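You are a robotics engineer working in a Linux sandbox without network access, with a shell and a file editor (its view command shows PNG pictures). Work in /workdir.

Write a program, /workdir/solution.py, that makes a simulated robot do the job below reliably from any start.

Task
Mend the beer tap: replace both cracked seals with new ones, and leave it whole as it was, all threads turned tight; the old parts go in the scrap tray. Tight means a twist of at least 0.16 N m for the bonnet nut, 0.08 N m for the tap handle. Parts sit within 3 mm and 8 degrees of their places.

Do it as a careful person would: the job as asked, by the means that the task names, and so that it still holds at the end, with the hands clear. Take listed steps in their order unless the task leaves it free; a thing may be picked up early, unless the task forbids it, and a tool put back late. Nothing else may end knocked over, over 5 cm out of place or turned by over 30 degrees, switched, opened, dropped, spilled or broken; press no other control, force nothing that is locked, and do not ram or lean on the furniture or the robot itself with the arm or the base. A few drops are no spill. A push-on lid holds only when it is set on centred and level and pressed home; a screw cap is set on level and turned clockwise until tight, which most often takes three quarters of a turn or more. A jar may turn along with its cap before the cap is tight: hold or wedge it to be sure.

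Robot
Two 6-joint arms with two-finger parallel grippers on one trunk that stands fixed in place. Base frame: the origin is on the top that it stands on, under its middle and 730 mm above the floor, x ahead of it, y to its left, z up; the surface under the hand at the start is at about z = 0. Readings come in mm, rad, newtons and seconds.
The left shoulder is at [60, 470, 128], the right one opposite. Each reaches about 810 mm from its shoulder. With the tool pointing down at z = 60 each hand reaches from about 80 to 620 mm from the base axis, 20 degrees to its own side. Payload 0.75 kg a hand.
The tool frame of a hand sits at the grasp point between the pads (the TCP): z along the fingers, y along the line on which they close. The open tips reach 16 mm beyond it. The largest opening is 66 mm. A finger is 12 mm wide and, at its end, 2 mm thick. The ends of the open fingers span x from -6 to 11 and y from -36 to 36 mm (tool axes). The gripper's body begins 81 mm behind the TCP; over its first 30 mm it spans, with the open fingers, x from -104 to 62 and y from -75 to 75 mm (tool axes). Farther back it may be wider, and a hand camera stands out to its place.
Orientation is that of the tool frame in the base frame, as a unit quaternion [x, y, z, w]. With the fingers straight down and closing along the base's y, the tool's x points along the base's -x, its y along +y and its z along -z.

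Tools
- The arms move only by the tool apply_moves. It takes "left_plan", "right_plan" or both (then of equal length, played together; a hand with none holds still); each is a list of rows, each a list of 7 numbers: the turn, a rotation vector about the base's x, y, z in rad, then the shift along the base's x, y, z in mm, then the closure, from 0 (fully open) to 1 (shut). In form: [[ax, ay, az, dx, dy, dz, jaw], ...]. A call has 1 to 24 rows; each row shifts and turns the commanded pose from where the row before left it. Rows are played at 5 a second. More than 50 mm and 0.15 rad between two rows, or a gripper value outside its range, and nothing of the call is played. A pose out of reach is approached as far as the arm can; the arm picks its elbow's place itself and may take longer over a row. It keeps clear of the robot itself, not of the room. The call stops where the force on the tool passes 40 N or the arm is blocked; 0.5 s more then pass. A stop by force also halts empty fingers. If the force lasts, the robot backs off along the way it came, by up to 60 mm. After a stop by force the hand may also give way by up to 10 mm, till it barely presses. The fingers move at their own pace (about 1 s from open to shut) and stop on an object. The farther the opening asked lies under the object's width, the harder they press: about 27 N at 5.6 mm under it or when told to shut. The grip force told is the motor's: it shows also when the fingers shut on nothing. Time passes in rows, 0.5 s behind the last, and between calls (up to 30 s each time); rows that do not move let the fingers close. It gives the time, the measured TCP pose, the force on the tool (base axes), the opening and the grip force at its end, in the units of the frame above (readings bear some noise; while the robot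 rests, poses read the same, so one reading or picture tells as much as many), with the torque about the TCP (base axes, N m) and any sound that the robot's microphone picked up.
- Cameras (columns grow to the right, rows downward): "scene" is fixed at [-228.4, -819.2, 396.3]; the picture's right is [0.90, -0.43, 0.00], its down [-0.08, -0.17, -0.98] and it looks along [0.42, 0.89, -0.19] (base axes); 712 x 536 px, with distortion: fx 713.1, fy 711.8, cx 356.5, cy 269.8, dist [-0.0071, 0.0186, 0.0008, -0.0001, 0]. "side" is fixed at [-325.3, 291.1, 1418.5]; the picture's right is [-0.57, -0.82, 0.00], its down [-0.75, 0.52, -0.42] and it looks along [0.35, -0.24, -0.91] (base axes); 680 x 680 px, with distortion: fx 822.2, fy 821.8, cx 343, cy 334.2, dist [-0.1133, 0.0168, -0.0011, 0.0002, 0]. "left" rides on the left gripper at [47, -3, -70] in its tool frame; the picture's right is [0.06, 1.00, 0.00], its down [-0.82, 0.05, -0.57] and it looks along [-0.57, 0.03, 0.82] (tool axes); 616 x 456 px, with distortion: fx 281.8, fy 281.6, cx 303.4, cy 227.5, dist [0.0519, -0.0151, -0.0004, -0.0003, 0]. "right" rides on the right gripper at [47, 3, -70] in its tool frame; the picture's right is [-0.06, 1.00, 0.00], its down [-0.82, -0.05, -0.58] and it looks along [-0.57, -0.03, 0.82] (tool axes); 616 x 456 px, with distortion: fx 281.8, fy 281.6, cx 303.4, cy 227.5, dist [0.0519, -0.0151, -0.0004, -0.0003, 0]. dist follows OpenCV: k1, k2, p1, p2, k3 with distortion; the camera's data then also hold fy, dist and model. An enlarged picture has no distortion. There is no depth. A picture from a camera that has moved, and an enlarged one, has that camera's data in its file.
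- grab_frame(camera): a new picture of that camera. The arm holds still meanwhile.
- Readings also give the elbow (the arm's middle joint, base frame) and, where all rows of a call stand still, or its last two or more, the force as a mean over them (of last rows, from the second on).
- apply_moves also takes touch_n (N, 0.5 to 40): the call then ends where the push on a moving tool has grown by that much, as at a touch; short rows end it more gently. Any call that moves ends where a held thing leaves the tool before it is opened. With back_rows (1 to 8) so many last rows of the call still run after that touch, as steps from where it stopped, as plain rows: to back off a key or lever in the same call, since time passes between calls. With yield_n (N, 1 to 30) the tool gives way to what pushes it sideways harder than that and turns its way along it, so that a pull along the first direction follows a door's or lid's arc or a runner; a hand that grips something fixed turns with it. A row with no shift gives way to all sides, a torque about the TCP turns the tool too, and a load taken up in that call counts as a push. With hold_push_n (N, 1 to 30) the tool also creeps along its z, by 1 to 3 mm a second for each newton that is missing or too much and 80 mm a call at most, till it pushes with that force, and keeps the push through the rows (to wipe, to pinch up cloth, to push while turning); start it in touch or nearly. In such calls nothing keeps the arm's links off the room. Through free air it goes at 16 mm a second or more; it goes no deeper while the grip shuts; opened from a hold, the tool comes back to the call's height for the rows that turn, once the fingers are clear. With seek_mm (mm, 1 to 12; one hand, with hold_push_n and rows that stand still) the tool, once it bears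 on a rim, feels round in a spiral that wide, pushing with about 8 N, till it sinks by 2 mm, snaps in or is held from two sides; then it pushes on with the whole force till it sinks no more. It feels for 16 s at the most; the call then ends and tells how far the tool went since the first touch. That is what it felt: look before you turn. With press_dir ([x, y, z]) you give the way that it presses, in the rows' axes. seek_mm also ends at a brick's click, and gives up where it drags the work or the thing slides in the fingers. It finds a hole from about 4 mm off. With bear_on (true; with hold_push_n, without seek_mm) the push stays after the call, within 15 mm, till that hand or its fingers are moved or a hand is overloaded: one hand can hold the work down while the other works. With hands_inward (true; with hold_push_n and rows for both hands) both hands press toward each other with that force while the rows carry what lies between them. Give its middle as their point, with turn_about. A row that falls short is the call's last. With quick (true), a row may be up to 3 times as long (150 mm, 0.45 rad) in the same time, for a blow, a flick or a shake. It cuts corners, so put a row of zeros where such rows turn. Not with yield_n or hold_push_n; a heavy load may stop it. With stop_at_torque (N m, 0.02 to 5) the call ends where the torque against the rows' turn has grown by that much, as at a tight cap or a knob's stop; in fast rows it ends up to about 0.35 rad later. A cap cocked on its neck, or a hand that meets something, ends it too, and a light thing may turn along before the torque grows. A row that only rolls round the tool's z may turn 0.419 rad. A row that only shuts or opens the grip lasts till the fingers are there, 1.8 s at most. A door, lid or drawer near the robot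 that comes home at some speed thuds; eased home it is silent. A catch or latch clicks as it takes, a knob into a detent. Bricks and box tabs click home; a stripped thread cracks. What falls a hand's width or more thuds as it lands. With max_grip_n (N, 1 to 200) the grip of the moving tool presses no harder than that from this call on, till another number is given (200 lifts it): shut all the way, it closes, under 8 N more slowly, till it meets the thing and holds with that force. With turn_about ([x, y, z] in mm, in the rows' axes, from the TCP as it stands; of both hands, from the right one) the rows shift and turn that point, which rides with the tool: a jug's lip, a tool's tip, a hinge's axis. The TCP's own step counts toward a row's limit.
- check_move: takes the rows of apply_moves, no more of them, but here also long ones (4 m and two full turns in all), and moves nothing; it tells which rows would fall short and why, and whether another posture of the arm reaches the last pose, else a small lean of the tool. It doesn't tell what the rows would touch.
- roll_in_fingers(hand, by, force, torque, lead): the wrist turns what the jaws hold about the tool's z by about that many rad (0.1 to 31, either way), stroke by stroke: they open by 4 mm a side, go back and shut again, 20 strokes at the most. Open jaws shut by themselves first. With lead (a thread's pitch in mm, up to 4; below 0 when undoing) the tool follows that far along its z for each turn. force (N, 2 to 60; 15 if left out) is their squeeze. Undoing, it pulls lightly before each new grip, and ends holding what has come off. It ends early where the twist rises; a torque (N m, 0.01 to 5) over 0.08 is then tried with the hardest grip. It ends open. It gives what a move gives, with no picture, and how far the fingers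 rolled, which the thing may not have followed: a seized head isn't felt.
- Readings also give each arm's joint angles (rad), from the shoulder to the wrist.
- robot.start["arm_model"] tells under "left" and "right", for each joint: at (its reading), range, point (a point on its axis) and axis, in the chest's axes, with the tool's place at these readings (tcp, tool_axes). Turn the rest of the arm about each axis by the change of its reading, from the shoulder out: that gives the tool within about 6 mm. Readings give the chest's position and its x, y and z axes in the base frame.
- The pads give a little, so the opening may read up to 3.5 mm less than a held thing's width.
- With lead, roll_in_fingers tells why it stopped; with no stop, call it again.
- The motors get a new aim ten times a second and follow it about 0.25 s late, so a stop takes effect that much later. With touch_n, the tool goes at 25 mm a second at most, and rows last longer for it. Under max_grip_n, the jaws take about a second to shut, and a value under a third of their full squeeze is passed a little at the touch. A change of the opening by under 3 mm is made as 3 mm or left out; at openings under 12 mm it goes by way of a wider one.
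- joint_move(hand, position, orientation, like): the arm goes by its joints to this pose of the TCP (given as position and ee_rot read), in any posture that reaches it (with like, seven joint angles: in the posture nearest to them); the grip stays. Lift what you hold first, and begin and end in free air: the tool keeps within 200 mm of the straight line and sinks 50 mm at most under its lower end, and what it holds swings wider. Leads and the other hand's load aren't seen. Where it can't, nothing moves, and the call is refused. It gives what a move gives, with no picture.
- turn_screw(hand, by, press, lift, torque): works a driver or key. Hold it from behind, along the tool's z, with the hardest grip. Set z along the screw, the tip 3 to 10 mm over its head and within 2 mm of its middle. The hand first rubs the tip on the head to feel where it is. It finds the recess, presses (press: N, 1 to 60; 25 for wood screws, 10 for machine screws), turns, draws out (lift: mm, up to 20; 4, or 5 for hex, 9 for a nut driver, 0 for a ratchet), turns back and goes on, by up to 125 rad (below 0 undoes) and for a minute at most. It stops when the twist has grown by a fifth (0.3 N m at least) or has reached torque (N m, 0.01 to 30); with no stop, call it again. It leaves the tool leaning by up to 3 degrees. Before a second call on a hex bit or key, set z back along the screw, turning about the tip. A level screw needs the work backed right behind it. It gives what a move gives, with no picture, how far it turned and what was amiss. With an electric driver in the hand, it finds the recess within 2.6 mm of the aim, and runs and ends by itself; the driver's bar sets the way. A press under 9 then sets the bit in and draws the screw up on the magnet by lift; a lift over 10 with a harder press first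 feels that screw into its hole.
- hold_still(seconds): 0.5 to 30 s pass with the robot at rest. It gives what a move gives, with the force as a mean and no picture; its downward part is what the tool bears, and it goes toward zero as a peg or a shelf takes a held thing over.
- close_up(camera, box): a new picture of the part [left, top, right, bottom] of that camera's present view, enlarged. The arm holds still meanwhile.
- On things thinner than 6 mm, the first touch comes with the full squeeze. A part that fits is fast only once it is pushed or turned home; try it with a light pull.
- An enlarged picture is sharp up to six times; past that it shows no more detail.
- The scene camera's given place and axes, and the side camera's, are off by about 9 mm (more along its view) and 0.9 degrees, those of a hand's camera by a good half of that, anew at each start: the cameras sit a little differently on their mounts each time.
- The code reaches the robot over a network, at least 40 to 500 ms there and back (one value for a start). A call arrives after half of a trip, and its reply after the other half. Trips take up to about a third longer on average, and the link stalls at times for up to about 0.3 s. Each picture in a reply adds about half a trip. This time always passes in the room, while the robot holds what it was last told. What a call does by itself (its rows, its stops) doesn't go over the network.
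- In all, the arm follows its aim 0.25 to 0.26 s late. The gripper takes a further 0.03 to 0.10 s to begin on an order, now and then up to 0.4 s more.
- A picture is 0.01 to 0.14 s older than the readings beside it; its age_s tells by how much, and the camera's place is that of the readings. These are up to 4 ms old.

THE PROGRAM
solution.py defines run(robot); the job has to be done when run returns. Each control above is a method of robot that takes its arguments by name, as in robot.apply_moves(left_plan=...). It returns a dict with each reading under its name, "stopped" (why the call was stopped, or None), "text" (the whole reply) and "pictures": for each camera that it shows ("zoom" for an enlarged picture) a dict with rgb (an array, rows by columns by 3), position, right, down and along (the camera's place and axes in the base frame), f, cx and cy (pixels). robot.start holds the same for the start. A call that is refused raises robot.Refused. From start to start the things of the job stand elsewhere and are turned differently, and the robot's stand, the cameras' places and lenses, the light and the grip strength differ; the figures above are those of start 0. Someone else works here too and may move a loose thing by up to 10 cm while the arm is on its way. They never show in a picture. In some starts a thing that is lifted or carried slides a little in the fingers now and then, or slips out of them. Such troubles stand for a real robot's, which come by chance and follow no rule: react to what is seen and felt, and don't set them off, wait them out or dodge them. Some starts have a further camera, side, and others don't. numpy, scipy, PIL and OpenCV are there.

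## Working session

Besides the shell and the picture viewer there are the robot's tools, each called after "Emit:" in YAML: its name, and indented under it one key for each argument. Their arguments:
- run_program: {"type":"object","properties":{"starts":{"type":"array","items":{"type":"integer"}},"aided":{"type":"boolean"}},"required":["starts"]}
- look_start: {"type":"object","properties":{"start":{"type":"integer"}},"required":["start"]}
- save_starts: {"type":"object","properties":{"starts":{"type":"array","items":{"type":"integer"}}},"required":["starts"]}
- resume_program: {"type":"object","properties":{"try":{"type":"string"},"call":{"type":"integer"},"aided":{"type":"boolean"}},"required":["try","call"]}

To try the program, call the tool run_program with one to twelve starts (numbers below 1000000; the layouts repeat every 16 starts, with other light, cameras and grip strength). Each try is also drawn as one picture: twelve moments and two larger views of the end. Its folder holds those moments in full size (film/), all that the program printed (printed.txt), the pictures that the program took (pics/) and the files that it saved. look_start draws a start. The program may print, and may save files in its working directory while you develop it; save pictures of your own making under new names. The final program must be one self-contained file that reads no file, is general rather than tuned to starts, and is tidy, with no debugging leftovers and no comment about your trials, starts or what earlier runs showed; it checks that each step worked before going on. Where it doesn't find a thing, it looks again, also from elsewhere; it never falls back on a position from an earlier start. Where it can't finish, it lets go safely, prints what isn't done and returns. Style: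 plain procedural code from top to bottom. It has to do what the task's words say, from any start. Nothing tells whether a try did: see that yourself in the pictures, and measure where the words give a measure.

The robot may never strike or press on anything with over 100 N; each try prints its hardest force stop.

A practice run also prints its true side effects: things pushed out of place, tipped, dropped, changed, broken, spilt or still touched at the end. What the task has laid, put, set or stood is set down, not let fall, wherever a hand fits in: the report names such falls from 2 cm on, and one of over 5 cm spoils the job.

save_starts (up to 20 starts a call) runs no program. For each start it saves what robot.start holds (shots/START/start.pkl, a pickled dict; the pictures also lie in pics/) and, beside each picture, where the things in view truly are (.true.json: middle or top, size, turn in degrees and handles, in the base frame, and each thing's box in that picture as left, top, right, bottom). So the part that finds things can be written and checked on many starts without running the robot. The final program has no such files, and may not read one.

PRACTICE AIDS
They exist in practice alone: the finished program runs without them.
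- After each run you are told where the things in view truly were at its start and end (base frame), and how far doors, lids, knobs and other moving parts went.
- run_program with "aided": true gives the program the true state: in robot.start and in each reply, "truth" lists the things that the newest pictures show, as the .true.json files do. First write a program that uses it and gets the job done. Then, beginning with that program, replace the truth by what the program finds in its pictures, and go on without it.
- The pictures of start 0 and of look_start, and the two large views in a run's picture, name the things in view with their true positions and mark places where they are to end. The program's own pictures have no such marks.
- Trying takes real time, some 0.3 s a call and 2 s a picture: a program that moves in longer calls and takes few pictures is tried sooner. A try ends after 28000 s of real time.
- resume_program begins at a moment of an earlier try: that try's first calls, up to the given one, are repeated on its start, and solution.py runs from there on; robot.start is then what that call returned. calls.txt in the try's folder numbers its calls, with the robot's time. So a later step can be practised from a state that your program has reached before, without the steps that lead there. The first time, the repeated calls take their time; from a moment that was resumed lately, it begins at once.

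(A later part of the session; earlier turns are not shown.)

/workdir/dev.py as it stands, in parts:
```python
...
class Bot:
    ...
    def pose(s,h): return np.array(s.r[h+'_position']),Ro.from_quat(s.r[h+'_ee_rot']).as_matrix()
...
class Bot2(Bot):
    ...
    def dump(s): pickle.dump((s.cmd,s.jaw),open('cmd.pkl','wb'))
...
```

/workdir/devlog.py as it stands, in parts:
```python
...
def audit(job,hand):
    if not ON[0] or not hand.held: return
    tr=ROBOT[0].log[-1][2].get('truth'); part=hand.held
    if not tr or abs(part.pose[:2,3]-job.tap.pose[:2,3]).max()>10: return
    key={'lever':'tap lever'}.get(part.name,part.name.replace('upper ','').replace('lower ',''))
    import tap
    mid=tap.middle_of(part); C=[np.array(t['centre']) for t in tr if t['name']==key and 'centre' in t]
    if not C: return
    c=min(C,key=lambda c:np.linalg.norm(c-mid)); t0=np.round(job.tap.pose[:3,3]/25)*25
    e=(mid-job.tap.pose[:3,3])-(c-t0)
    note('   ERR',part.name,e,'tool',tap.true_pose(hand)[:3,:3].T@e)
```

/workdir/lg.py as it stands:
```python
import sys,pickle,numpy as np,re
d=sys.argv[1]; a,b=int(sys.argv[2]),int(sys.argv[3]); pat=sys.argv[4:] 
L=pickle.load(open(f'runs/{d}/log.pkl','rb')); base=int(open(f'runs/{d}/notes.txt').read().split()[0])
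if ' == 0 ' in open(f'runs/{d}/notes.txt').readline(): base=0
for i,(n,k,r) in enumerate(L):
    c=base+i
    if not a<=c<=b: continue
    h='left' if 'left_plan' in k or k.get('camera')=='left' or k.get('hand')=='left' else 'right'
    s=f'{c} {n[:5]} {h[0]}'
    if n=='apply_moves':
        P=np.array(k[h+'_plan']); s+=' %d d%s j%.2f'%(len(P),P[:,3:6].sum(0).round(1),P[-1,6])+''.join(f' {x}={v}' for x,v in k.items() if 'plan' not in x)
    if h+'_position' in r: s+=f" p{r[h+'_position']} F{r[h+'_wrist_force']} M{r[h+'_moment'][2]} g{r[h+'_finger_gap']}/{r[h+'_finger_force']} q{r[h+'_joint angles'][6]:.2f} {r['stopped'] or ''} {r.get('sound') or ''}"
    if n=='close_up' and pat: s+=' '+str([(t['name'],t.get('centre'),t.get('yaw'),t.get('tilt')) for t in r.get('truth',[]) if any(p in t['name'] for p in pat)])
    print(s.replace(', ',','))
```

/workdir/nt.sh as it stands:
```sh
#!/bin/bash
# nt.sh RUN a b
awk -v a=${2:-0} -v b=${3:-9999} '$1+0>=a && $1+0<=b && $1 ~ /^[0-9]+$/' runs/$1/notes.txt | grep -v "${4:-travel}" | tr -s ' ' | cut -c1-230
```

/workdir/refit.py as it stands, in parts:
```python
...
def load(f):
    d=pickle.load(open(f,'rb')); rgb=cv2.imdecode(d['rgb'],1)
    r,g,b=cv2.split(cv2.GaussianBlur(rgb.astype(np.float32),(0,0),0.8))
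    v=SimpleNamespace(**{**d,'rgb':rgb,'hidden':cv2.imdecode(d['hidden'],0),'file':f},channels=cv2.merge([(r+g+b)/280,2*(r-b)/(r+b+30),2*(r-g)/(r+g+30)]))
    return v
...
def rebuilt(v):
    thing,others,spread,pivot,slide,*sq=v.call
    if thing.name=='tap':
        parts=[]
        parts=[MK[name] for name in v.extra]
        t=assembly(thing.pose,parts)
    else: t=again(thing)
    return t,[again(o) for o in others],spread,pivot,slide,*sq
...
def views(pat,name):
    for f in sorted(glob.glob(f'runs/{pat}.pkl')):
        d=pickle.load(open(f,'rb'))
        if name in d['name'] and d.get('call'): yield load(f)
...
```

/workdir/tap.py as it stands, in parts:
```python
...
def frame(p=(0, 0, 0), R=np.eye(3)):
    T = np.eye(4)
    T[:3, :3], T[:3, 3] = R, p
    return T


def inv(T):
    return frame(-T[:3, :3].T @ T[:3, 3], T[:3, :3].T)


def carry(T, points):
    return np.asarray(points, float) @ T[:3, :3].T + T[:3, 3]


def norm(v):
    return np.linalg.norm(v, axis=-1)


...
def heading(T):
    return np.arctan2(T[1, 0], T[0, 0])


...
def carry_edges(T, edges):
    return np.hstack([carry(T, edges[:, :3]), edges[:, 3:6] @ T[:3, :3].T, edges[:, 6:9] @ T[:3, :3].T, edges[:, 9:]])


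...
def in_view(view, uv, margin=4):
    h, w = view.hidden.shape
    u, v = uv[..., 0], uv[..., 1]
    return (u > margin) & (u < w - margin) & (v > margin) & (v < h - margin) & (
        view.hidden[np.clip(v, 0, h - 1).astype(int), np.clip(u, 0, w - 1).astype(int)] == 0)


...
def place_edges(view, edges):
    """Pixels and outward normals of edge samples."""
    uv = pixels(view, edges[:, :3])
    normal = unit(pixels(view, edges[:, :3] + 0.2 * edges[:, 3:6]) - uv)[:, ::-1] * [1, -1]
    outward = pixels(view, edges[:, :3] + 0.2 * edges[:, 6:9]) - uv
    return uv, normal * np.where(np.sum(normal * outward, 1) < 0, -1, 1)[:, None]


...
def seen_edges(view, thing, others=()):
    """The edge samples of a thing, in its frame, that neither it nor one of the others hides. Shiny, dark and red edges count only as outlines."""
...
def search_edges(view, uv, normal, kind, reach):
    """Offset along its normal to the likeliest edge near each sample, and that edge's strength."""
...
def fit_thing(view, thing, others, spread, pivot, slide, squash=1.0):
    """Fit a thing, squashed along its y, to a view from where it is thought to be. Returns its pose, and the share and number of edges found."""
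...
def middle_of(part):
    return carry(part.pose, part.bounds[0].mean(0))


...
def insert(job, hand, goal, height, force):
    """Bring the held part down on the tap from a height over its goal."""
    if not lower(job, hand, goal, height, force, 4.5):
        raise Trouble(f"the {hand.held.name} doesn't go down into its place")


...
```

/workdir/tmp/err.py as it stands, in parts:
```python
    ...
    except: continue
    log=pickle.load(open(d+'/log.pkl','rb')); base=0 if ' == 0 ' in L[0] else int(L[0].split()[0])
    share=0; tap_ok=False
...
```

```bash
cd /workdir; for r in 054_start5 054_start8 054_start9 051_start6; do a=$(grep "== 10" runs/$r/notes.txt | cut -d' ' -f1); echo "## $r"; ./nt.sh $r $a 9999 "travel\|tap [lr]" | grep "down\|STOP\|TROUBLE\|==\|in hand" | awk '{$1=$1};1' | cut -c1-70 | awk '{printf "%s | ", $0} END{print ""}' | sed 's/down //g' | cut -c1-2600; done
```

```text
## 054_start5
362 == 10 screw the bonnet nut tight | 377 in hand 0.96 1 [0.0 0.1 27.0] [-0.1 0.3 0.0] | 382 in hand 0.86 1 [0.1 0.1 27.2] [-0.2 0.6 0.0] | 393 34 [0.5 -0.1 33.6] 0.00 | 394 30 [0.3 0.5 30.3] -0.20 | 395 26 [0.9 1.0 29.5] 3.80 | 396 22 [0.9 0.8 25.5] 3.00 | 397 18 [0.4 1.0 24.1] 7.50 | 398 18 [-1.3 -0.8 22.9] -2.50 | 399 14 [-1.3 -0.5 22.9] 3.90 | 400 10 [-1.3 -0.5 22.8] 8.60 | 401 10 [-1.4 0.5 22.4] 2.90 | 402 6 [-1.1 0.6 22.4] 13.50 | 403 6 [-0.7 1.6 22.0] 7.50 | 405 6 [-1.6 0.1 21.3] 6.80 | 407 TROUBLE the bonnet nut doesn't go into its place | 409 in hand 0.96 2 [2.6 0.2 23.1] [-0.3 14.6 0.0] | 413 in hand 0.92 1 [2.4 0.2 23.2] [-0.4 14.5 0.0] | 414 8 [-0.3 0.6 8.9] 0.00 | 415 4 [0.1 -0.2 3.9] 1.10 | 416 2.50 [-0.1 -0.4 1.5] 2.90 | 417 1.00 [-0.0 0.2 1.5] 4.30 | 434 in hand 0.96 1 [0.6 -0.0 27.4] [0.2 0.1 -0.0] | 439 in hand 0.85 1 [0.7 -0.0 27.6] [0.2 0.4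 -0.0] | 450 34 [-0.7 -0.5 35.1] 0.00 | 451 30 [-0.3 -0.1 31.9] -0.50 | 452 26 [-0.4 0.3 28.1] -0.30 | 453 22 [-0.4 0.1 23.9] 0.10 | 454 18 [-0.4 0.2 20.2] -1.10 | 455 14 [-0.8 -0.8 15.6] 0.00 | 456 10 [-0.4 -0.3 12.9] 3.10 | 457 6 [-0.1 0.1 12.9] 6.50 | 458 6 [-0.1 -0.1 12.2] -0.50 | 459 2 [-0.2 -0.2 8.0] 1.30 | 460 -2 [-0.0 -0.0 4.1] 0.80 | 461 -3.50 [-0.2 -0.2 2.5] 0.40 | 462 -5.00 [0.7 -0.2 1.4] 1.00 | 463 -6.50 [1.4 -0.3 0.7] 7.50 | 483 STOP right stopped in row 12 (right hand): the torque grew by the  | 493 == 11 screw the tap handle tight | 505 in hand 0.85 1 [0.5 -0.4 57.8] [0.5 0.6 -0.0] | 508 STOP right ['right hand out of reach, approached as far as the arm | 511 in hand 0.79 1 [0.5 -0.3 57.9] [0.5 0.7 -0.0] | 514 11 [0.1 -0.3 10.5] 0.00 | 515 7 [-0.1 -0.4 6.4] 0.60 | 516 3 [0.0 -0.5 3.5] 0.20 | 517 1.50 [0.1 -0.5 1.3] -2.00 | 518 0.00 [0.2 -0.5 1.1] -0.20 | 519 -1.50 [0.1 -0.6 1.2] 1.10 | 520 -3.00 [0.2 -0.7 0.8] 0.80 | 521 -4.50 [0.1 -1.0 0.8] 2.50 | 522 -6.00 [0.1 -1.0 0.9] 2.50 | 523 -7.50 [0.4 -0.7 0.9] 3.90 | 524 -9.00 [0.6 -0.3 0.9] 4.20 | 525 -10.50 [0.6 -0.6 0.9] 1.30 | 526 -12.00 [0.6 -0.5 0.9] 5.90 | 550 STOP right stopped in row 15 (right hand): the torque grew by the  | 
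## 054_start8
359 == 10 screw the bonnet nut tight | 374 in hand 0.98 1 [0.1 0.1 26.3] [-0.1 0.3 0.0] | 378 in hand 0.97 1 [-0.1 -0.0 26.6] [-0.0 0.5 0.0] | 384 34 [0.5 0.2 33.8] 0.00 | 385 30 [0.5 0.0 30.9] -0.50 | 386 26 [0.3 -0.1 27.6] -1.00 | 387 22 [-0.1 -0.4 24.4] 0.20 | 388 18 [0.2 -0.3 20.7] 0.10 | 389 14 [-0.1 -0.5 17.8] -0.30 | 390 10 [-0.1 -0.1 15.4] 0.70 | 391 6 [0.1 0.2 12.6] 3.30 | 392 2 [0.3 0.8 12.5] 7.80 | 393 2 [0.2 1.0 12.5] 4.60 | 394 -2 [0.7 2.3 12.5] 11.10 | 395 -2 [0.4 -1.9 1.7] -5.30 | 396 -3.50 [0.3 -1.8 1.8] -5.60 | 397 -5.00 [0.3 -1.8 1.9] -1.50 | 398 -6.50 [0.1 -1.4 1.8] 0.60 | 399 -8.00 [-0.0 -0.3 1.1] 1.50 | 400 -9.50 [0.0 -0.2 1.0] 6.00 | 419 STOP right stopped in row 19 (right hand): the torque grew by the  | 429 == 11 screw the tap handle tight | 447 in hand 0.84 1 [-0.3 1.1 55.4] [-1.1 -0.1 0.0] | 452 in hand 0.87 1 [-0.3 1.2 55.2] [-1.2 -0.3 0.0] | 458 11 [0.2 -0.1 11.2] 0.00 | 459 7 [0.1 -0.1 6.7] -0.80 | 460 3 [0.3 -0.1 4.1] -1.60 | 461 1.50 [0.3 0.7 1.9] -1.60 | 462 0.00 [0.2 0.1 0.8] 0.50 | 463 -1.50 [0.2 -0.0 0.8] 0.60 | 464 -3.00 [0.2 0.0 0.8] 1.90 | 465 -4.50 [0.2 -0.0 0.8] 2.40 | 466 -6.00 [0.3 0.1 0.6] 1.70 | 467 -7.50 [0.3 0.3 0.5] 3.80 | 468 -9.00 [0.4 0.4 0.5] 5.60 | 492 STOP right stopped in row 14 (right hand): the torque grew by the  | 
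## 054_start9
338 == 10 screw the bonnet nut tight | 351 in hand 0.97 1 [-0.3 -0.0 25.9] [0.0 0.1 -0.0] | 355 in hand 0.95 1 [-0.4 -0.0 26.2] [-0.0 0.3 0.0] | 361 34 [-0.4 0.0 33.3] 0.00 | 362 30 [-0.2 1.0 29.9] 1.80 | 363 26 [1.1 1.5 29.2] 9.10 | 364 26 [0.9 0.2 27.0] -0.30 | 365 22 [1.0 -0.4 22.5] 0.50 | 366 18 [1.0 -0.4 19.0] 0.40 | 367 14 [0.7 -0.9 14.0] 0.00 | 368 10 [0.6 0.1 12.2] 5.30 | 369 10 [0.7 -2.1 10.5] -3.00 | 370 6 [1.3 -1.6 5.2] -0.90 | 371 2 [0.6 -1.2 1.4] -0.70 | 372 0.50 [0.8 -1.0 0.7] 2.10 | 373 -1.00 [0.9 -0.5 0.3] 2.40 | 374 -2.50 [2.5 -1.4 -1.4] 6.90 | 393 STOP right stopped in row 12 (right hand): the torque grew by the  | 403 == 11 screw the tap handle tight | 416 in hand 0.83 1 [0.9 -0.0 57.5] [0.1 0.5 -0.0] | 421 in hand 0.88 1 [1.0 0.1 57.4] [-0.0 0.5 0.0] | 428 11 [-0.1 -0.6 12.2] 0.00 | 429 7 [-0.0 -0.4 7.5] -1.00 | 430 3 [0.2 -0.7 4.1] 2.70 | 431 1.50 [0.4 -0.6 2.6] -1.60 | 432 0.00 [0.6 -0.9 1.3] 1.20 | 433 -1.50 [0.7 -0.7 1.3] 4.60 | 434 -3.00 [0.9 -0.3 1.3] 5.20 | 459 STOP right stopped in row 15 (right hand): the torque grew by the  | 
## 051_start6
369 == 10 screw the bonnet nut tight | 382 in hand 0.93 1 [-0.2 -0.0 25.4] [0.0 -0.3 0.0] | 387 in hand 0.90 1 [-0.1 0.1 28.7] [-0.2 3.8 0.0] | 393 34 [-0.4 0.4 33.5] 0.00 | 394 30 [-0.2 0.2 30.1] 0.50 | 395 26 [3.6 0.7 28.8] 5.10 | 396 26 [0.1 -1.6 24.5] -2.00 | 397 22 [1.2 0.2 24.1] 3.80 | 398 18 [1.8 0.8 24.2] 11.00 | 399 18 [1.3 -0.5 23.7] 5.00 | 400 14 [1.8 1.0 23.9] 13.10 | 401 14 [0.9 -0.6 23.1] 5.50 | 403 14 [-0.5 -3.1 11.1] -7.40 | 404 10 [0.1 -1.8 8.9] -2.30 | 405 6 [0.4 -0.7 6.6] -0.20 | 406 2 [0.6 -0.3 3.0] 0.50 | 407 0.50 [0.5 -0.6 1.1] 0.80 | 408 -1.00 [1.3 -0.7 -0.4] 3.80 | 409 -2.50 [1.3 -0.5 -0.5] 3.90 | 410 -4.00 [1.9 0.0 -1.8] 6.10 | 429 STOP right stopped in row 12 (right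 hand): the torque grew by the  | 439 == 11 screw the tap handle tight | 452 in hand 0.81 1 [0.2 -0.1 57.7] [0.3 0.2 -0.0] | 457 in hand 0.72 1 [0.2 0.0 57.9] [0.2 0.4 -0.0] | 470 11 [0.2 -1.2 11.8] 0.00 | 471 7 [-0.4 -1.2 6.2] -0.40 | 472 3 [-0.5 -1.0 0.8] 0.70 | 473 1.50 [-0.5 -1.1 0.8] 0.90 | 474 0.00 [-0.2 -1.4 0.7] 2.60 | 475 -1.50 [-0.3 -1.3 0.7] 2.60 | 476 -3.00 [0.1 -0.9 0.7] 2.50 | 477 -4.50 [0.4 -0.4 0.6] 3.30 | 478 -6.00 [0.3 -0.7 0.6] 6.70 | 503 STOP right stopped in row 15 (right hand): the torque grew by the  | 
```

```bash
cd /workdir; cat fs.py; ls runs/054_start5/fit_038* runs/054_start8/fit_037* runs/054_start9/fit_035*; ./nt.sh 054_start5 378 393 travel; ./nt.sh 054_start8 375 384 travel
```

```text
"""fs.py run:a:b ... -> contact sheet of overlays"""
import sys,glob,cv2
from refit import sheet
ims=[]
for s in sys.argv[1:]:
    d,a,b=s.split(':')
    for f in sorted(glob.glob(f'runs/{d}/fit_*.jpg')):
        if int(a)<=int(f.split('_')[-2])<=int(b):
            im=cv2.imread(f); cv2.putText(im,d[4:],(5,25),0,.8,(0,255,255),2); ims.append(im)
sheet(ims); print(len(ims))
runs/054_start5/fit_0382_68.jpg
runs/054_start5/fit_0383_69.jpg
runs/054_start8/fit_0374_75.jpg
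runs/054_start8/fit_0378_76.jpg
runs/054_start8/fit_0379_77.jpg
runs/054_start9/fit_0351_67.jpg
runs/054_start9/fit_0355_68.jpg
runs/054_start9/fit_0356_69.jpg
381 ERR bonnet nut [-0.7 0.7 -0.6] tool [0.2 -1.0 0.6]
381 settled 1 [-0.4 -1.0 2.4] lag [-1.7 -1.5 -0.0] elbow 0.65 [2.0 -0.6 -0.3]
382 in hand 0.86 1 [0.1 0.1 27.2] [-0.2 0.6 0.0]
383 tap right 0.83 205 [2.6 -0.1 2.0] [-0.6 -0.8 0.5]
393 ERR bonnet nut [2.4 0.3 -0.0] tool [1.7 1.7 0.0]
393 settled 9 [-0.5 0.1 0.4] lag [-1.6 0.4 -6.7] elbow 0.85 [1.1 0.2 0.2]
393 down 34 [0.5 -0.1 33.6] 0.00
377 ERR bonnet nut [0.9 -0.2 -0.1] tool [0.3 0.9 0.1]
377 settled 0 [-0.9 0.1 2.0] lag [2.3 0.4 2.7] elbow 0.89 [1.1 -0.3 -0.0]
378 in hand 0.97 1 [-0.1 -0.0 26.6] [-0.0 0.5 0.0]
379 tap right 0.83 210 [0.7 0.9 1.2] [-0.0 -0.1 0.5]
384 ERR bonnet nut [1.4 1.2 0.2] tool [1.8 0.6 -0.2]
384 settled 4 [-0.5 -0.2 0.2] lag [1.9 0.4 12.4] elbow 1.04 [0.2 0.1 -0.1]
384 down 34 [0.5 0.2 33.8] 0.00
```

```bash
cd /workdir; python fs.py 054_start5:382:383 054_start8:378:379 054_start9:355:356; cat refit.py | head -50
```

```text
6
"""refit.py 'glob of view files' name  -> refit with the present models, contact sheet"""
import sys,glob,pickle,cv2,numpy as np,tap
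from tap import *
np.set_printoptions(precision=2,suppress=True,linewidth=200)
def fresh():
    class R:
        start={'pictures':{h:{'f':1,'cx':1,'cy':1,'rgb':np.zeros((1,1,3))} for h in('left','right')}}
    tr,sw=tap.take_readings,tap.swing_to; tap.take_readings=tap.swing_to=lambda *a:None
    j=tap.begin(R); tap.take_readings,tap.swing_to=tr,sw
    return {t.name:t for t in j.parts+[j.tap,j.tray,j.block]}
MK=fresh()
def load(f):
    d=pickle.load(open(f,'rb')); rgb=cv2.imdecode(d['rgb'],1)
    r,g,b=cv2.split(cv2.GaussianBlur(rgb.astype(np.float32),(0,0),0.8))
    v=SimpleNamespace(**{**d,'rgb':rgb,'hidden':cv2.imdecode(d['hidden'],0),'file':f},channels=cv2.merge([(r+g+b)/280,2*(r-b)/(r+b+30),2*(r-g)/(r+g+30)]))
    return v
def again(t):
    return Thing(**{**vars(MK[t.name]),'pose':t.pose})
def rebuilt(v):
    thing,others,spread,pivot,slide,*sq=v.call
    if thing.name=='tap':
        parts=[]
        parts=[MK[name] for name in v.extra]
        t=assembly(thing.pose,parts)
    else: t=again(thing)
    return t,[again(o) for o in others],spread,pivot,slide,*sq
def draw(v,label):
    im=(255*(v.rgb/255.)**0.7).astype(np.uint8); im[v.hidden>0]=im[v.hidden>0]//2+np.array([0,0,40],np.uint8)
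    for uv,found in getattr(v,'debug',[])[-1:]:
        for p,f in zip(uv,found): cv2.circle(im,tuple((p*16).astype(int)),20,(0,255,0) if f else (255,0,255),-1,cv2.LINE_AA,4)
    cv2.putText(im,label,(5,445),0,.8,(255,255,0),2); return im[...,::-1]
def sheet(ims,cols=None):
    cols=cols or (2 if len(ims)<=4 else 3 if len(ims)<=9 else 4 if len(ims)<=16 else 5)
    ims=ims+[ims[0]*0]*(-len(ims)%cols); m=np.vstack([np.hstack(ims[i:i+cols]) for i in range(0,len(ims),cols)])
    s=min(1,1600/m.shape[1]); cv2.imwrite('tmp/m.png',cv2.resize(m,None,fx=s,fy=s,interpolation=cv2.INTER_AREA))
def views(pat,name):
    for f in sorted(glob.glob(f'runs/{pat}.pkl')):
        d=pickle.load(open(f,'rb'))
        if name in d['name'] and d.get('call'): yield load(f)
if __name__=='__main__':
    ims=[]; below=float(sys.argv[3]) if len(sys.argv)>3 else 2
    for v in views(sys.argv[1],sys.argv[2]):
        a=rebuilt(v); T,share,n=fit_thing(v,*a); D=inv(a[0].pose)@T
        tag=v.file.split('/')[1]+' '+v.file.split('_')[-2]
        if share<below:
            print(tag,v.label,'->',round(share,2),n,T[:3,3]-a[0].pose[:3,3],np.degrees(rotvec(D[:3,:3]))); ims.append(draw(v,'%s %.2f'%(tag,share)))
    sheet(ims[:20])
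```

View /workdir/tmp/m.png

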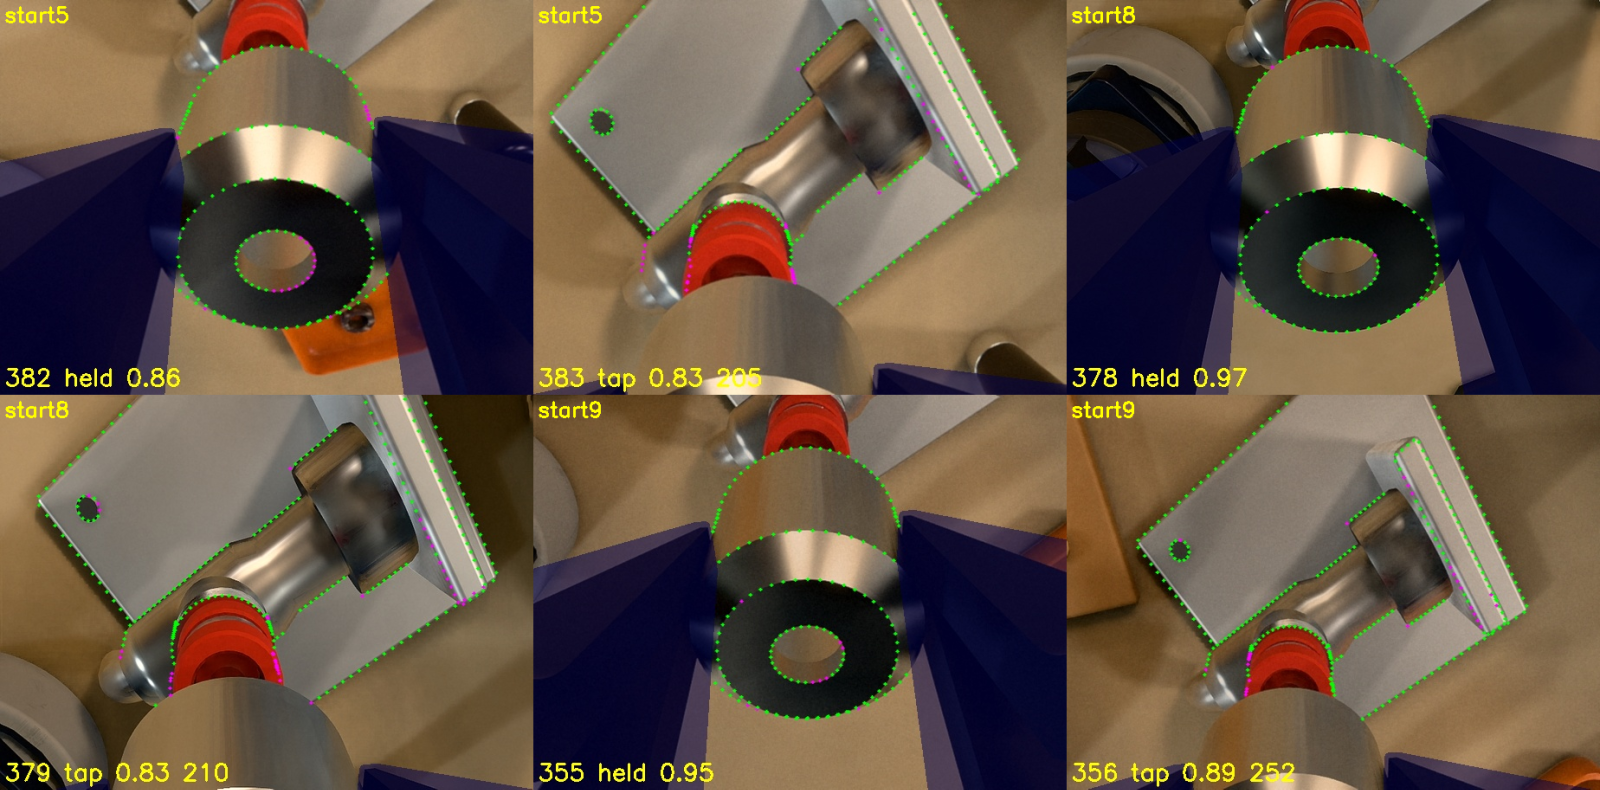

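```bash
cd /workdir; cat > tmp/res.py <<'E'
import sys,collections; sys.path.insert(0,'/workdir')
from refit import *
def group(e,eye):
    p,t,o=e[:3],e[3:6],e[6:9]; far='far' if o@(eye-p)<0 else 'near'
    d=lambda o:'+x' if o[0]>.9 else '-x' if o[0]<-.9 else 'y'
    if abs(p[2]-6.2)<.01: return 'plate '+d(o)+' '+far
    if abs(p[2]-83.3)<.01 and p[0]>50: return 'bracket '+d(o)+' '+far
    if abs(p[2]-7.7)<.01: return 'screw %s %s'%('front' if p[0]<0 else 'back', far)
    r=norm(p[:2])
    if abs(t[0])>.75 and abs(p[2]-54)<21 and (r>13.6 or p[2]<69): return 'body r%.0f'%np.hypot(p[1],p[2]-54)
    if abs(t[2])>.5: return 'outline r%.0f z%.0f'%(r,20*round(p[2]/20))
    return 'rim r%.1f z%.0f %s'%(r,p[2],far)
G=collections.defaultdict(list); n=0
for pat in sys.argv[1:]:
  for v in views(pat,'tap'):
    if v.name!='tap' or float(v.label.split()[1])<0.75: continue
    a=rebuilt(v); t=a[0]; t.pose=v.T
    E=seen_edges(v,t,a[1]); W=carry_edges(v.T,E); uv,nr=place_edges(v,W); s=in_view(v,uv)
    off,st=search_edges(v,uv[s],nr[s],E[s,9],4); depth=carry(inv(v.pose),W[s,:3])[:,2]; eye=carry(inv(v.T),v.pose[:3,3]); n+=1
    g=collections.defaultdict(list)
    for e,o,q,z in zip(E[s],off,st,depth):
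        if q>0.06: g[group(e,eye)].append(o*z/v.f)
    for k,x in g.items():
        if len(x)>3: G[k].append((np.median(x),len(x)))
print(n)
for k in sorted(G):
    x=np.array(G[k])
    if len(x)>8: print('%-26s views %3d pts %3d  med %5.2f  q %5.2f %5.2f'%(k,len(x),x[:,1].mean(),np.median(x[:,0]),*np.percentile(x[:,0],[15,85])))
E
python tmp/res.py '054_start*/view_*'
```

```text
239
body r12                   views 147 pts  13  med -0.02  q -0.35  0.09
body r15                   views 203 pts  24  med  0.02  q -0.07  0.07
body r20                   views 179 pts  14  med -0.02  q -0.64  0.06
bracket +x far             views 164 pts  20  med  0.04  q -0.04  0.20
bracket +x near            views  12 pts  21  med -1.21  q -1.62  0.13
bracket -x far             views  12 pts  21  med  0.10  q -0.23  0.16
bracket -x near            views 162 pts  20  med  0.11  q -0.46  0.42
bracket y far              views 145 pts   5  med -0.06  q -0.31  0.10
bracket y near             views  75 pts   4  med  0.01  q -0.20  0.29
outline r10 z140           views  48 pts   9  med -0.49  q -0.87 -0.12
outline r10 z160           views  23 pts   5  med -0.06  q -0.38  0.10
outline r11 z160           views  35 pts   7  med -0.05  q -0.14  0.06
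outline r12 z100           views  22 pts   6  med  0.01  q -0.17  0.34
outline r12 z120           views  23 pts   7  med  0.01  q -0.34  0.38
outline r12 z180           views  46 pts  10  med -0.01  q -0.14  0.12
outline r13 z180           views  30 pts   5  med  0.13  q -0.04  0.21
outline r13 z200           views  34 pts  11  med  0.14  q -0.04  0.27
outline r13 z80            views  37 pts  12  med -0.04  q -0.43  0.08
outline r14 z200           views  45 pts  20  med  0.08  q -0.04  0.21
outline r14 z80            views 103 pts  16  med -0.02  q -0.86  0.05
outline r19 z100           views  82 pts  20  med -0.07  q -0.42 -0.01
outline r19 z120           views  79 pts   7  med -0.09  q -0.22 -0.01
outline r19 z80            views  70 pts   6  med -0.02  q -0.45  0.01
outline r4 z120            views 106 pts  12  med  0.20  q -0.05  0.92
outline r4 z140            views  81 pts  16  med -0.10  q -0.34  0.09
plate +x far               views 174 pts  13  med -0.03  q -0.22  0.42
plate +x near              views  22 pts  27  med  0.04  q  0.01  0.24
plate -x far               views  52 pts  18  med -0.04  q -0.22  0.36
plate -x near              views 149 pts  22  med -0.03  q -0.12  0.59
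plate y far                views 225 pts  35  med  0.01  q -0.08  0.20
plate y near               views  98 pts  26  med  0.02  q -0.13  0.16
rim r10.4 z141 far         views  16 pts   4  med -0.13  q -0.24 -0.06
rim r10.4 z141 near        views  48 pts  18  med  0.01  q -0.09  0.14
rim r10.4 z152 far         views  13 pts   4  med -0.20  q -0.51 -0.08
rim r10.4 z152 near        views  47 pts  18  med -0.79  q -1.40 -0.10
rim r11.5 z106 far         views  40 pts  14  med -0.47  q -1.20 -0.11
rim r12.4 z118 far         views  22 pts  16  med -0.09  q -0.43  0.27
rim r12.4 z98 far          views  68 pts  10  med  0.09  q -0.31  0.47
rim r13.5 z88 far          views 109 pts   9  med -0.03  q -0.27  0.06
rim r13.5 z88 near         views 110 pts  20  med -0.03  q -0.50  0.02
rim r13.8 z124 far         views  75 pts  15  med  0.07  q -0.05  0.17
rim r13.8 z124 near        views  78 pts  20  med  0.01  q -0.13  0.04
rim r18.9 z118 far         views  79 pts  22  med -0.04  q -0.33  0.02
rim r18.9 z118 near        views  80 pts  23  med  0.05  q -0.00  0.12
rim r18.9 z84 far          views  45 pts   4  med  0.04  q -0.31  0.11
rim r18.9 z84 near         views  82 pts  24  med -0.00  q -0.10  0.05
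rim r2.9 z148 far          views  75 pts  11  med  0.03  q -0.49  0.22
rim r2.9 z148 near         views  77 pts  10  med  0.07  q -0.19  0.58
rim r5.6 z124 far          views  53 pts  13  med  0.05  q -0.02  0.40
rim r5.6 z124 near         views  41 pts   6  med -0.01  q -0.06  0.80
rim r6.2 z92 far           views  42 pts  13  med  0.20  q -0.25  0.42
rim r6.2 z92 near          views  44 pts  16  med  0.14  q -0.30  0.39
rim r9.9 z108 far          views  40 pts  15  med  0.00  q -0.61  0.17
rim r9.9 z108 near         views  40 pts  17  med  0.04  q -0.36  1.22
screw back far             views 185 pts   8  med  0.06  q -0.37  0.29
screw back near            views 195 pts   8  med  0.03  q -0.34  0.15
screw front far            views 206 pts  10  med  0.05  q -0.18  0.17
screw front near           views 206 pts  10  med -0.01  q -0.50  0.06
```

```bash
cd /workdir; cat > tmp/ev.py <<'E'
import sys,collections,os; sys.path.insert(0,'/workdir')
from refit import *
def cases(pats):
    out=[]
    for d in sorted(sum((glob.glob('runs/'+p) for p in pats),[])):
        L=open(d+'/notes.txt').read().split('\n'); log=pickle.load(open(d+'/log.pkl','rb')); base=0 if ' == 0 ' in L[0] else int(L[0].split()[0])
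        for i,l in enumerate(L[:-1]):
            if 'in hand' in l and float(l.split()[3])>0.7 and L[i+1].split()[1:2]==['tap']:
                c=int(L[i+1].split()[0]); fs=sorted(glob.glob(d+'/view_%04d_*.pkl'%c)); hs=glob.glob(d+'/view_%04d_*.pkl'%int(l.split()[0]))
                if not fs or not hs: continue
                v=load(fs[0]); h=load(hs[0]); part=[o for o in v.call[1] if o.name==h.name]
                if not part or norm(part[0].pose[:2,3]-v.prior[:2,3])>12: continue
                key={'lever':'tap lever'}.get(h.name,h.name.replace('upper ','').replace('lower ',''))
                C=[np.array(t['centre']) for t in log[c-base][2].get('truth',[]) if t['name']==key and 'centre' in t]
                t0=np.round(v.prior[:3,3]/25)*25; C=[c-t0 for c in C if norm((c-t0)[:2])<15 and c[2]>100]
                if C: out.append((d[5:],c,v,part[0],max(C,key=lambda c:c[2]),h))
    return out
def evaluate(CS,verbose=False):
    G=collections.defaultdict(list)
    for d,c,v,part,truth,h in CS:
        T,share,n=fit_thing(v,*rebuilt(v))
        if share<0.6: print('lost',d,c,share); continue
        e=carry(inv(T),middle_of(part))-truth; eye=carry(inv(T),v.pose[:3,3]); az=np.degrees(np.arctan2(eye[1],eye[0]))
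        if verbose: print(d,c,part.name,round(az),e,round(share,2))
        G[part.name.replace('upper ','').replace('lower ',''),'front' if abs(az)>150 else 'left' if az>0 else 'right'].append([*e,share])
    for k in sorted(G): x=np.array(G[k]); print('%-22s'%' '.join(k),len(x),'mean',x.mean(0),'sd',x.std(0)[:3])
if __name__=='__main__':
    CS=cases(['051_*','054_*']); pickle.dump(CS,open('tmp/CS.pkl','wb')); evaluate(CS)
E
python tmp/ev.py
```

```text
bonnet nut left        6 mean [ 0.15 -0.01  0.79  0.85] sd [0.26 0.38 0.35]
bonnet nut right       1 mean [0.17 0.42 0.13 0.82] sd [0. 0. 0.]
lever front            8 mean [ 0.54  0.07 -0.51  0.85] sd [0.39 0.35 0.76]
lever left             4 mean [ 0.62 -0.44 -0.69  0.84] sd [0.3  0.25 0.07]
new seal front         17 mean [0.18 0.06 0.41 0.87] sd [0.35 0.29 0.7 ]
new seal left          4 mean [-0.41  0.33  0.43  0.79] sd [0.87 0.45 0.51]
new seal right         5 mean [-0.09  1.01 -0.56  0.8 ] sd [0.36 0.37 0.47]
tap handle left        5 mean [0.51 0.72 2.06 0.89] sd [0.23 0.18 0.26]
tap handle right       1 mean [ 0.38 -0.48  2.24  0.88] sd [0. 0. 0.]
```

```bash
cd /workdir; cat > tmp/q2.py <<'E'
import sys; sys.path.insert(0,'/workdir'); sys.path.insert(0,'/workdir/tmp')
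from ev import *
CS=pickle.load(open('tmp/CS.pkl','rb'))
evaluate([c for c in CS if c[3].name=='bonnet nut'],True)
E
python tmp/q2.py; python lg.py 054_start5 380 394 nut | cut -c1-200; python - <<'E'
import pickle
L=pickle.load(open('/workdir/runs/054_start5/log.pkl','rb'))
for i in (381,382,383,384,393): print(i,[(t['centre'],t['tilt']) for t in L[i][2]['truth'] if 'nut' in t['name']])
E
```

```text
051_start0 397 bonnet nut 64 [ 0.17 -0.42  1.19] 0.83
051_start6 388 bonnet nut 36 [0.42 0.57 0.46] 0.88
054_start10 419 bonnet nut -80 [0.17 0.42 0.13] 0.82
054_start5 383 bonnet nut 51 [0.38 0.27 0.2 ] 0.83
054_start5 440 bonnet nut 53 [-0.06 -0.4   0.95] 0.82
054_start8 379 bonnet nut 57 [ 0.28 -0.3   0.87] 0.83
054_start9 356 bonnet nut 54 [-0.3   0.23  1.09] 0.89
bonnet nut left        6 mean [ 0.15 -0.01  0.79  0.85] sd [0.26 0.38 0.35]
bonnet nut right       1 mean [0.17 0.42 0.13 0.82] sd [0. 0. 0.]
380 apply r 9 d[0. 0. 0.] j1.00 p[226.4,4.8,184.4] F[7.4,23.1,5.4] M0.01 g37.0/32.7 q-2.82  
381 apply r 11 d[-0.5 -0.9  8.1] j1.00 p[225.8,4.0,191.1] F[7.7,23.4,5.6] M0.01 g37.0/33.0 q-2.82  
382 close r [('bonnet nut',[226.0,0.0,183.0],110.0,3)]
383 close r [('bonnet nut',[226.0,0.0,184.0],110.0,3)]
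384 apply r 9 d[ -2.8  -0.3 -44.1] j1.00 p[222.3,1.5,147.1] F[8.0,21.6,2.3] M0.02 g37.0/32.5 q-2.80  
385 apply r 10 d[0.3 0.8 1.2] j1.00 p[223.1,2.6,150.8] F[6.3,17.3,2.1] M0.02 g37.0/32.4 q-2.80  
386 apply r 9 d[-0.1  0.3 -0.7] j1.00 p[222.7,3.0,154.4] F[5.6,12.3,3.6] M0.01 g37.0/32.5 q-2.80  
387 apply r 9 d[ 0.1  0.1 -4.1] j1.00 p[223.2,2.5,147.8] F[5.9,16.3,2.9] M0.01 g37.0/32.4 q-2.80  
388 apply r 10 d[-0.2  0.3  0.8] j1.00 p[223.4,3.2,152.0] F[3.8,10.8,2.8] M-0.01 g37.0/33.4 q-2.80  
389 apply r 9 d[-0.3 -0.  -1.7] j1.00 p[222.0,2.2,148.2] F[5.5,15.4,2.7] M0.0 g37.0/32.8 q-2.80  
390 apply r 10 d[0.4 0.5 0.6] j1.00 p[222.8,3.3,151.9] F[3.1,10.4,2.9] M0.01 g37.0/33.0 q-2.80  
391 apply r 9 d[ 0.  -0.1 -1.6] j1.00 p[222.4,2.7,149.1] F[3.9,12.2,2.6] M-0.02 g37.0/32.4 q-2.80  
392 apply r 10 d[0.2 0.2 0.1] j1.00 p[223.0,3.3,151.9] F[3.9,9.0,3.3] M-0.01 g37.0/32.9 q-2.80  
393 apply r 9 d[-0.1 -0.1 -1.6] j1.00 p[223.2,3.6,148.9] F[3.9,10.9,3.6] M-0.01 g37.0/32.7 q-2.79  
394 apply r 2 d[-0.2 -0.2 -3.9] j1.00 p[223.0,4.1,145.6] F[3.3,9.2,3.4] M-0.03 g37.0/32.6 q-2.79  
381 [([226.0, 0.0, 183.0], 3)]
382 [([226.0, 0.0, 183.0], 3)]
383 [([226.0, 0.0, 184.0], 3)]
384 [([223.0, -2.0, 140.0], 2)]
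393 [([223.0, 0.0, 142.0], 1)]
```

```bash
cd /workdir; cat > tmp/q2.py <<'E'
import sys; sys.path.insert(0,'/workdir'); sys.path.insert(0,'/workdir/tmp')
from ev import *
CS=pickle.load(open('tmp/CS.pkl','rb'))
for d,c,v,part,truth,h in CS:
    if part.name not in('bonnet nut','tap handle'): continue
    T,share,n=fit_thing(v,*rebuilt(v))
    print(d,c,part.name,'live',carry(inv(v.T),middle_of(part)),'refit',carry(inv(T),middle_of(part)),'pre',carry(inv(v.prior),middle_of(part)),'truth',truth,'tap',v.prior[:2,3],round(np.degrees(heading(v.prior)),1))
E
python tmp/q2.py
```

```text
051_start0 397 bonnet nut live [ -0.83  -0.42 186.21] refit [ -0.83  -0.42 186.19] pre [ -1.72  -0.7  184.08] truth [ -1.   0. 185.] tap [126.2  -48.12] -0.9
051_start0 480 tap handle live [  0.36   0.88 216.19] refit [  0.36   0.89 216.18] pre [  0.45   0.74 213.82] truth [  0.   0. 214.] tap [126.2  -48.12] -0.9
051_start6 388 bonnet nut live [  0.47   0.58 180.52] refit [  0.42   0.57 180.46] pre [ -1.61   0.29 178.29] truth [  0.   0. 180.] tap [274.26 -50.69] -0.4
051_start6 458 tap handle live [  0.67   0.61 217.95] refit [  0.63   0.61 217.85] pre [ -1.11  -0.25 215.88] truth [  0.   0. 216.] tap [274.26 -50.69] -0.4
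054_start10 419 bonnet nut live [ -0.8   -0.61 189.18] refit [ -0.83  -0.58 189.13] pre [ -0.7   -1.39 186.46] truth [ -1.  -1. 189.] tap [278.96  50.8 ] -0.2
054_start10 488 tap handle live [  0.38   0.51 217.26] refit [  0.38   0.52 217.24] pre [ -0.94  -0.51 214.81] truth [  0.   1. 215.] tap [278.96  50.8 ] -0.2
054_start5 383 bonnet nut live [  1.38   0.27 184.21] refit [  1.38   0.27 184.2 ] pre [ -1.35   0.48 182.21] truth [  1.   0. 184.] tap [228.02   4.63] -0.1
054_start5 440 bonnet nut live [ -2.06   0.59 183.95] refit [ -2.06   0.6  183.95] pre [ -1.75   0.63 181.77] truth [ -2.   1. 183.] tap [228.02   4.63] -0.1
054_start5 512 tap handle live [  1.15   0.89 219.34] refit [  1.14   0.89 219.33] pre [ -1.08  -0.5  216.02] truth [  1.   0. 217.] tap [228.02   4.63] -0.1
054_start8 379 bonnet nut live [  0.29  -0.31 183.88] refit [  0.28  -0.3  183.87] pre [ -0.44  -1.19 182.66] truth [  0.   0. 183.] tap [124.6   -3.77] 2.4
054_start8 453 tap handle live [ -3.32  -0.21 217.67] refit [ -3.33  -0.21 217.66] pre [  0.09  -0.93 215.75] truth [ -4.  -1. 216.] tap [124.6   -3.77] 2.4
054_start9 356 bonnet nut live [  0.7    1.22 187.08] refit [  0.7    1.23 187.09] pre [ -0.53   1.98 183.69] truth [  1.   1. 186.] tap [175.28 -44.12] 0.9
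054_start9 422 tap handle live [  0.76   0.43 218.26] refit [  0.76   0.43 218.26] pre [ -1.96   2.08 214.24] truth [  0.   0. 216.] tap [175.28 -44.12] 0.9
```

```bash
cd /workdir; cat > tmp/q3.py <<'E'
import sys; sys.path.insert(0,'/workdir')
import pickle,numpy as np
from tap import *
np.set_printoptions(precision=2,suppress=True,linewidth=200)
L=pickle.load(open(f'runs/{sys.argv[1]}/log.pkl','rb')); read={}
print(L[0][0],{k:np.array(v['position']) for k,v in L[0][2]['pictures'].items()} if 'pictures' in L[0][2] else L[0][2].keys())
n=0
for i,(nm,k,r) in enumerate(L):
    for h in('left','right'):
        if h+'_position' in r: read[h]=frame(r[h+'_position'],Rotation.from_quat(r[h+'_ee_rot']).as_matrix()); q=r['right_joint angles']
    if nm=='close_up' and k['camera']=='right':
        p=r['pictures']['zoom']; D=inv(read['right'])@frame(p['position'],np.column_stack([p['right'],p['down'],p['along']]))
        n+=1
        if n%4==1 or 375<i<390: print(i,D[:3,3],np.round(q[6],2),p['position'],p['along'], read['right'][:3,3])
E
python tmp/q3.py 054_start5
```

```text
start {'scene': array([-257.8, -657.5,  471.7]), 'right': array([231. , -72. , 385.9]), 'left': array([215.3, 119.1, 385.8]), 'side': array([-95.7, 146. , 990. ])}
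14 [ 48.13   3.08 -70.89] 1.6 [   1.7 -167.8  406.4] [ 0.57 -0.05 -0.82] [  49.4 -172.3  335.3]
21 [ 47.83   2.96 -70.97] 0.86 [ 271.2 -165.8  409.8] [ 0.57 -0.05 -0.82] [ 318.3 -169.8  338.4]
39 [ 48.04   3.11 -71.12] 1.26 [173.6  10.5 277. ] [ 0.61 -0.07 -0.79] [224.5   4.4 208.1]
107 [ 47.85   3.2  -70.79] 1.27 [174.9   9.5 220.2] [ 0.61 -0.06 -0.79] [225.9   3.9 151.8]
155 [ 47.76   2.76 -70.89] 1.23 [174.7   7.4 274.7] [ 0.61 -0.05 -0.79] [225.7   2.9 206.2]
171 [ 47.82   3.02 -70.71] 1.25 [174.9   8.5 234.7] [ 0.6  -0.04 -0.8 ] [225.1   4.6 165.7]
182 [ 47.77   2.99 -70.89] 1.25 [176.9   6.8 267.3] [ 0.61 -0.05 -0.79] [227.7   2.8 198.6]
221 [ 47.57   2.91 -70.99] 1.34 [  83.8 -190.7  216.8] [ 0.6  -0.04 -0.8 ] [ 133.6 -194.6  147.4]
230 [ 48.03   3.1  -71.17] 1.25 [176.8   6.  191. ] [ 0.6  -0.04 -0.8 ] [227.2   2.6 121.5]
252 [ 47.7    1.98 -71.12] 2.79 [267.3 138.5 118.4] [ 0.02 -0.4  -0.92] [269.8 106.2  39.1]
276 [ 48.37   3.14 -70.82] 1.15 [200.9   8.1 221.5] [ 0.38 -0.03 -0.92] [232.6   5.4 141.8]
370 [ 48.06   2.56 -70.97] 2.02 [ 72.4 -23.3 103.5] [ 0.53 -0.33 -0.78] [117.2 -50.9  35.8]
377 [ 48.     2.6  -71.05] 2.0 [ 73.9 -27.  138.5] [ 0.51 -0.35 -0.78] [117.  -56.4  70.4]
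382 [ 46.89   1.92 -70.87] -2.82 [253.7  44.2 260.6] [-0.35 -0.48 -0.8 ] [225.8   4.  191.1]
383 [ 46.89   1.93 -70.97] -2.82 [253.7  44.2 260.7] [-0.35 -0.48 -0.8 ] [225.8   4.  191.1]
409 [ 46.86   2.22 -71.13] -2.79 [251.2  42.2 278.1] [-0.35 -0.45 -0.82] [222.8   4.8 207. ]
427 [ 48.13   2.8  -70.85] 2.05 [ 72.9 -26.  108.6] [ 0.53 -0.31 -0.79] [117.5 -52.   40.2]
492 [ 47.67   3.41 -71.27] 0.33 [191.3 -30.4 224.6] [ 0.38  0.45 -0.8 ] [223.7   7.  154.5]
505 [ 47.93   3.09 -70.88] 1.08 [ 214.6 -117.6  172.7] [ 0.61 -0.05 -0.79] [ 265.9 -122.1  104.3]
560 [ 48.05   3.11 -70.92] 1.37 [172.8  13.  333.6] [ 0.59 -0.13 -0.8 ] [222.3   1.9 264.5]
```

```bash
cd /workdir; cat > tmp/q3.py <<'E'
import sys; sys.path.insert(0,'/workdir')
import pickle,numpy as np
from tap import *
np.set_printoptions(precision=2,suppress=True,linewidth=200)
for d in sys.argv[1:]:
  L=pickle.load(open(f'runs/{d}/log.pkl','rb')); read={}; S={'left':[],'right':[]}
  for i,(nm,k,r) in enumerate(L):
    for h in('left','right'):
        if h+'_position' in r: read[h]=frame(r[h+'_position'],Rotation.from_quat(r[h+'_ee_rot']).as_matrix())
    if nm=='close_up':
        p=r['pictures']['zoom']; S[k['camera']].append((i,read[k['camera']],np.array(p['position']),np.array(p['along'])))
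  for h,s in S.items():
    A=np.vstack([np.hstack([T[:3,:3],np.eye(3)]) for i,T,p,a in s]); y=np.concatenate([p-T[:3,3] for i,T,p,a in s])
    x=np.linalg.lstsq(A,y,rcond=None)[0]; res=(y-A@x).reshape(-1,3)
    al=np.array([T[:3,:3].T@a for i,T,p,a in s])
    print(d,h,len(s),'m',x[:3],'b',x[3:],'rms',res.std(0),'max',abs(res).max(0),'along sd',al.std(0)*1000)
print([k for k in r], L[14][2]['pictures']['zoom'].keys() if 'pictures' in L[14][2] else '')
print(L[14][2]['text'][:600])
E
python tmp/q3.py 054_start5 054_start8 054_start9 054_start10 051_start0
```

```text
054_start5 left 24 m [ 46.27  -1.1  -71.61] b [-0.57 -2.04 -1.15] rms [0.21 0.15 0.12] max [0.39 0.27 0.25] along sd [0.62 0.84 0.43]
054_start5 right 65 m [ 47.23   2.86 -70.03] b [-0.77  0.19  0.94] rms [0.16 0.17 0.16] max [0.58 0.57 0.49] along sd [0.78 0.77 0.55]
054_start8 left 28 m [ 47.26  -2.84 -70.13] b [ 0.63 -0.15  0.36] rms [0.19 0.18 0.16] max [0.45 0.39 0.46] along sd [0.83 0.9  0.58]
054_start8 right 58 m [ 47.39   2.86 -70.44] b [-0.55 -0.12  0.49] rms [0.19 0.14 0.35] max [0.45 0.42 2.26] along sd [0.67 0.88 0.47]
054_start9 left 22 m [ 47.58  -3.36 -67.58] b [ 0.12 -0.21  3.13] rms [0.17 0.14 0.52] max [0.31 0.36 1.61] along sd [0.71 1.06 0.52]
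054_start9 right 58 m [ 46.66   2.71 -69.76] b [-0.12  0.86  0.44] rms [0.18 0.13 0.17] max [0.42 0.35 0.43] along sd [0.83 0.92 0.57]
054_start10 left 59 m [ 47.29  -2.92 -70.44] b [ 0.17 -0.57  0.07] rms [0.16 0.19 0.24] max [0.48 0.52 0.59] along sd [0.94 1.08 0.67]
054_start10 right 31 m [ 47.38   2.89 -70.26] b [-0.47  0.56  0.76] rms [0.18 0.15 0.16] max [0.4  0.55 0.4 ] along sd [0.99 1.25 0.68]
051_start0 left 15 m [ 47.02   0.01 -70.6 ] b [ 0.15 -3.14 -0.16] rms [0.08 0.13 0.17] max [0.17 0.3  0.36] along sd [0.62 0.75 0.41]
051_start0 right 73 m [ 47.2    2.8  -70.18] b [-0.72  0.24  0.63] rms [0.17 0.19 0.32] max [0.46 0.53 0.84] along sd [0.8  1.1  0.57]
['stopped', 'text', 't', 'left_position', 'left_ee_rot', 'left_wrist_force', 'left_mean force', 'left_moment', 'left_finger_gap', 'left_finger_force', 'left_joint angles', 'left_elbow', 'right_position', 'right_ee_rot', 'right_wrist_force', 'right_mean force', 'right_moment', 'right_finger_gap', 'right_finger_force', 'right_joint angles', 'right_elbow', "right joints allow a turn about the tool's z of", 'chest position', 'chest axes', 'truth', 'pictures'] dict_keys(['position', 'right', 'down', 'along', 'f', 'cx', 'cy', 'age_s', 'rgb'])
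1.02 times; it has an f, cx and cy of its own
```

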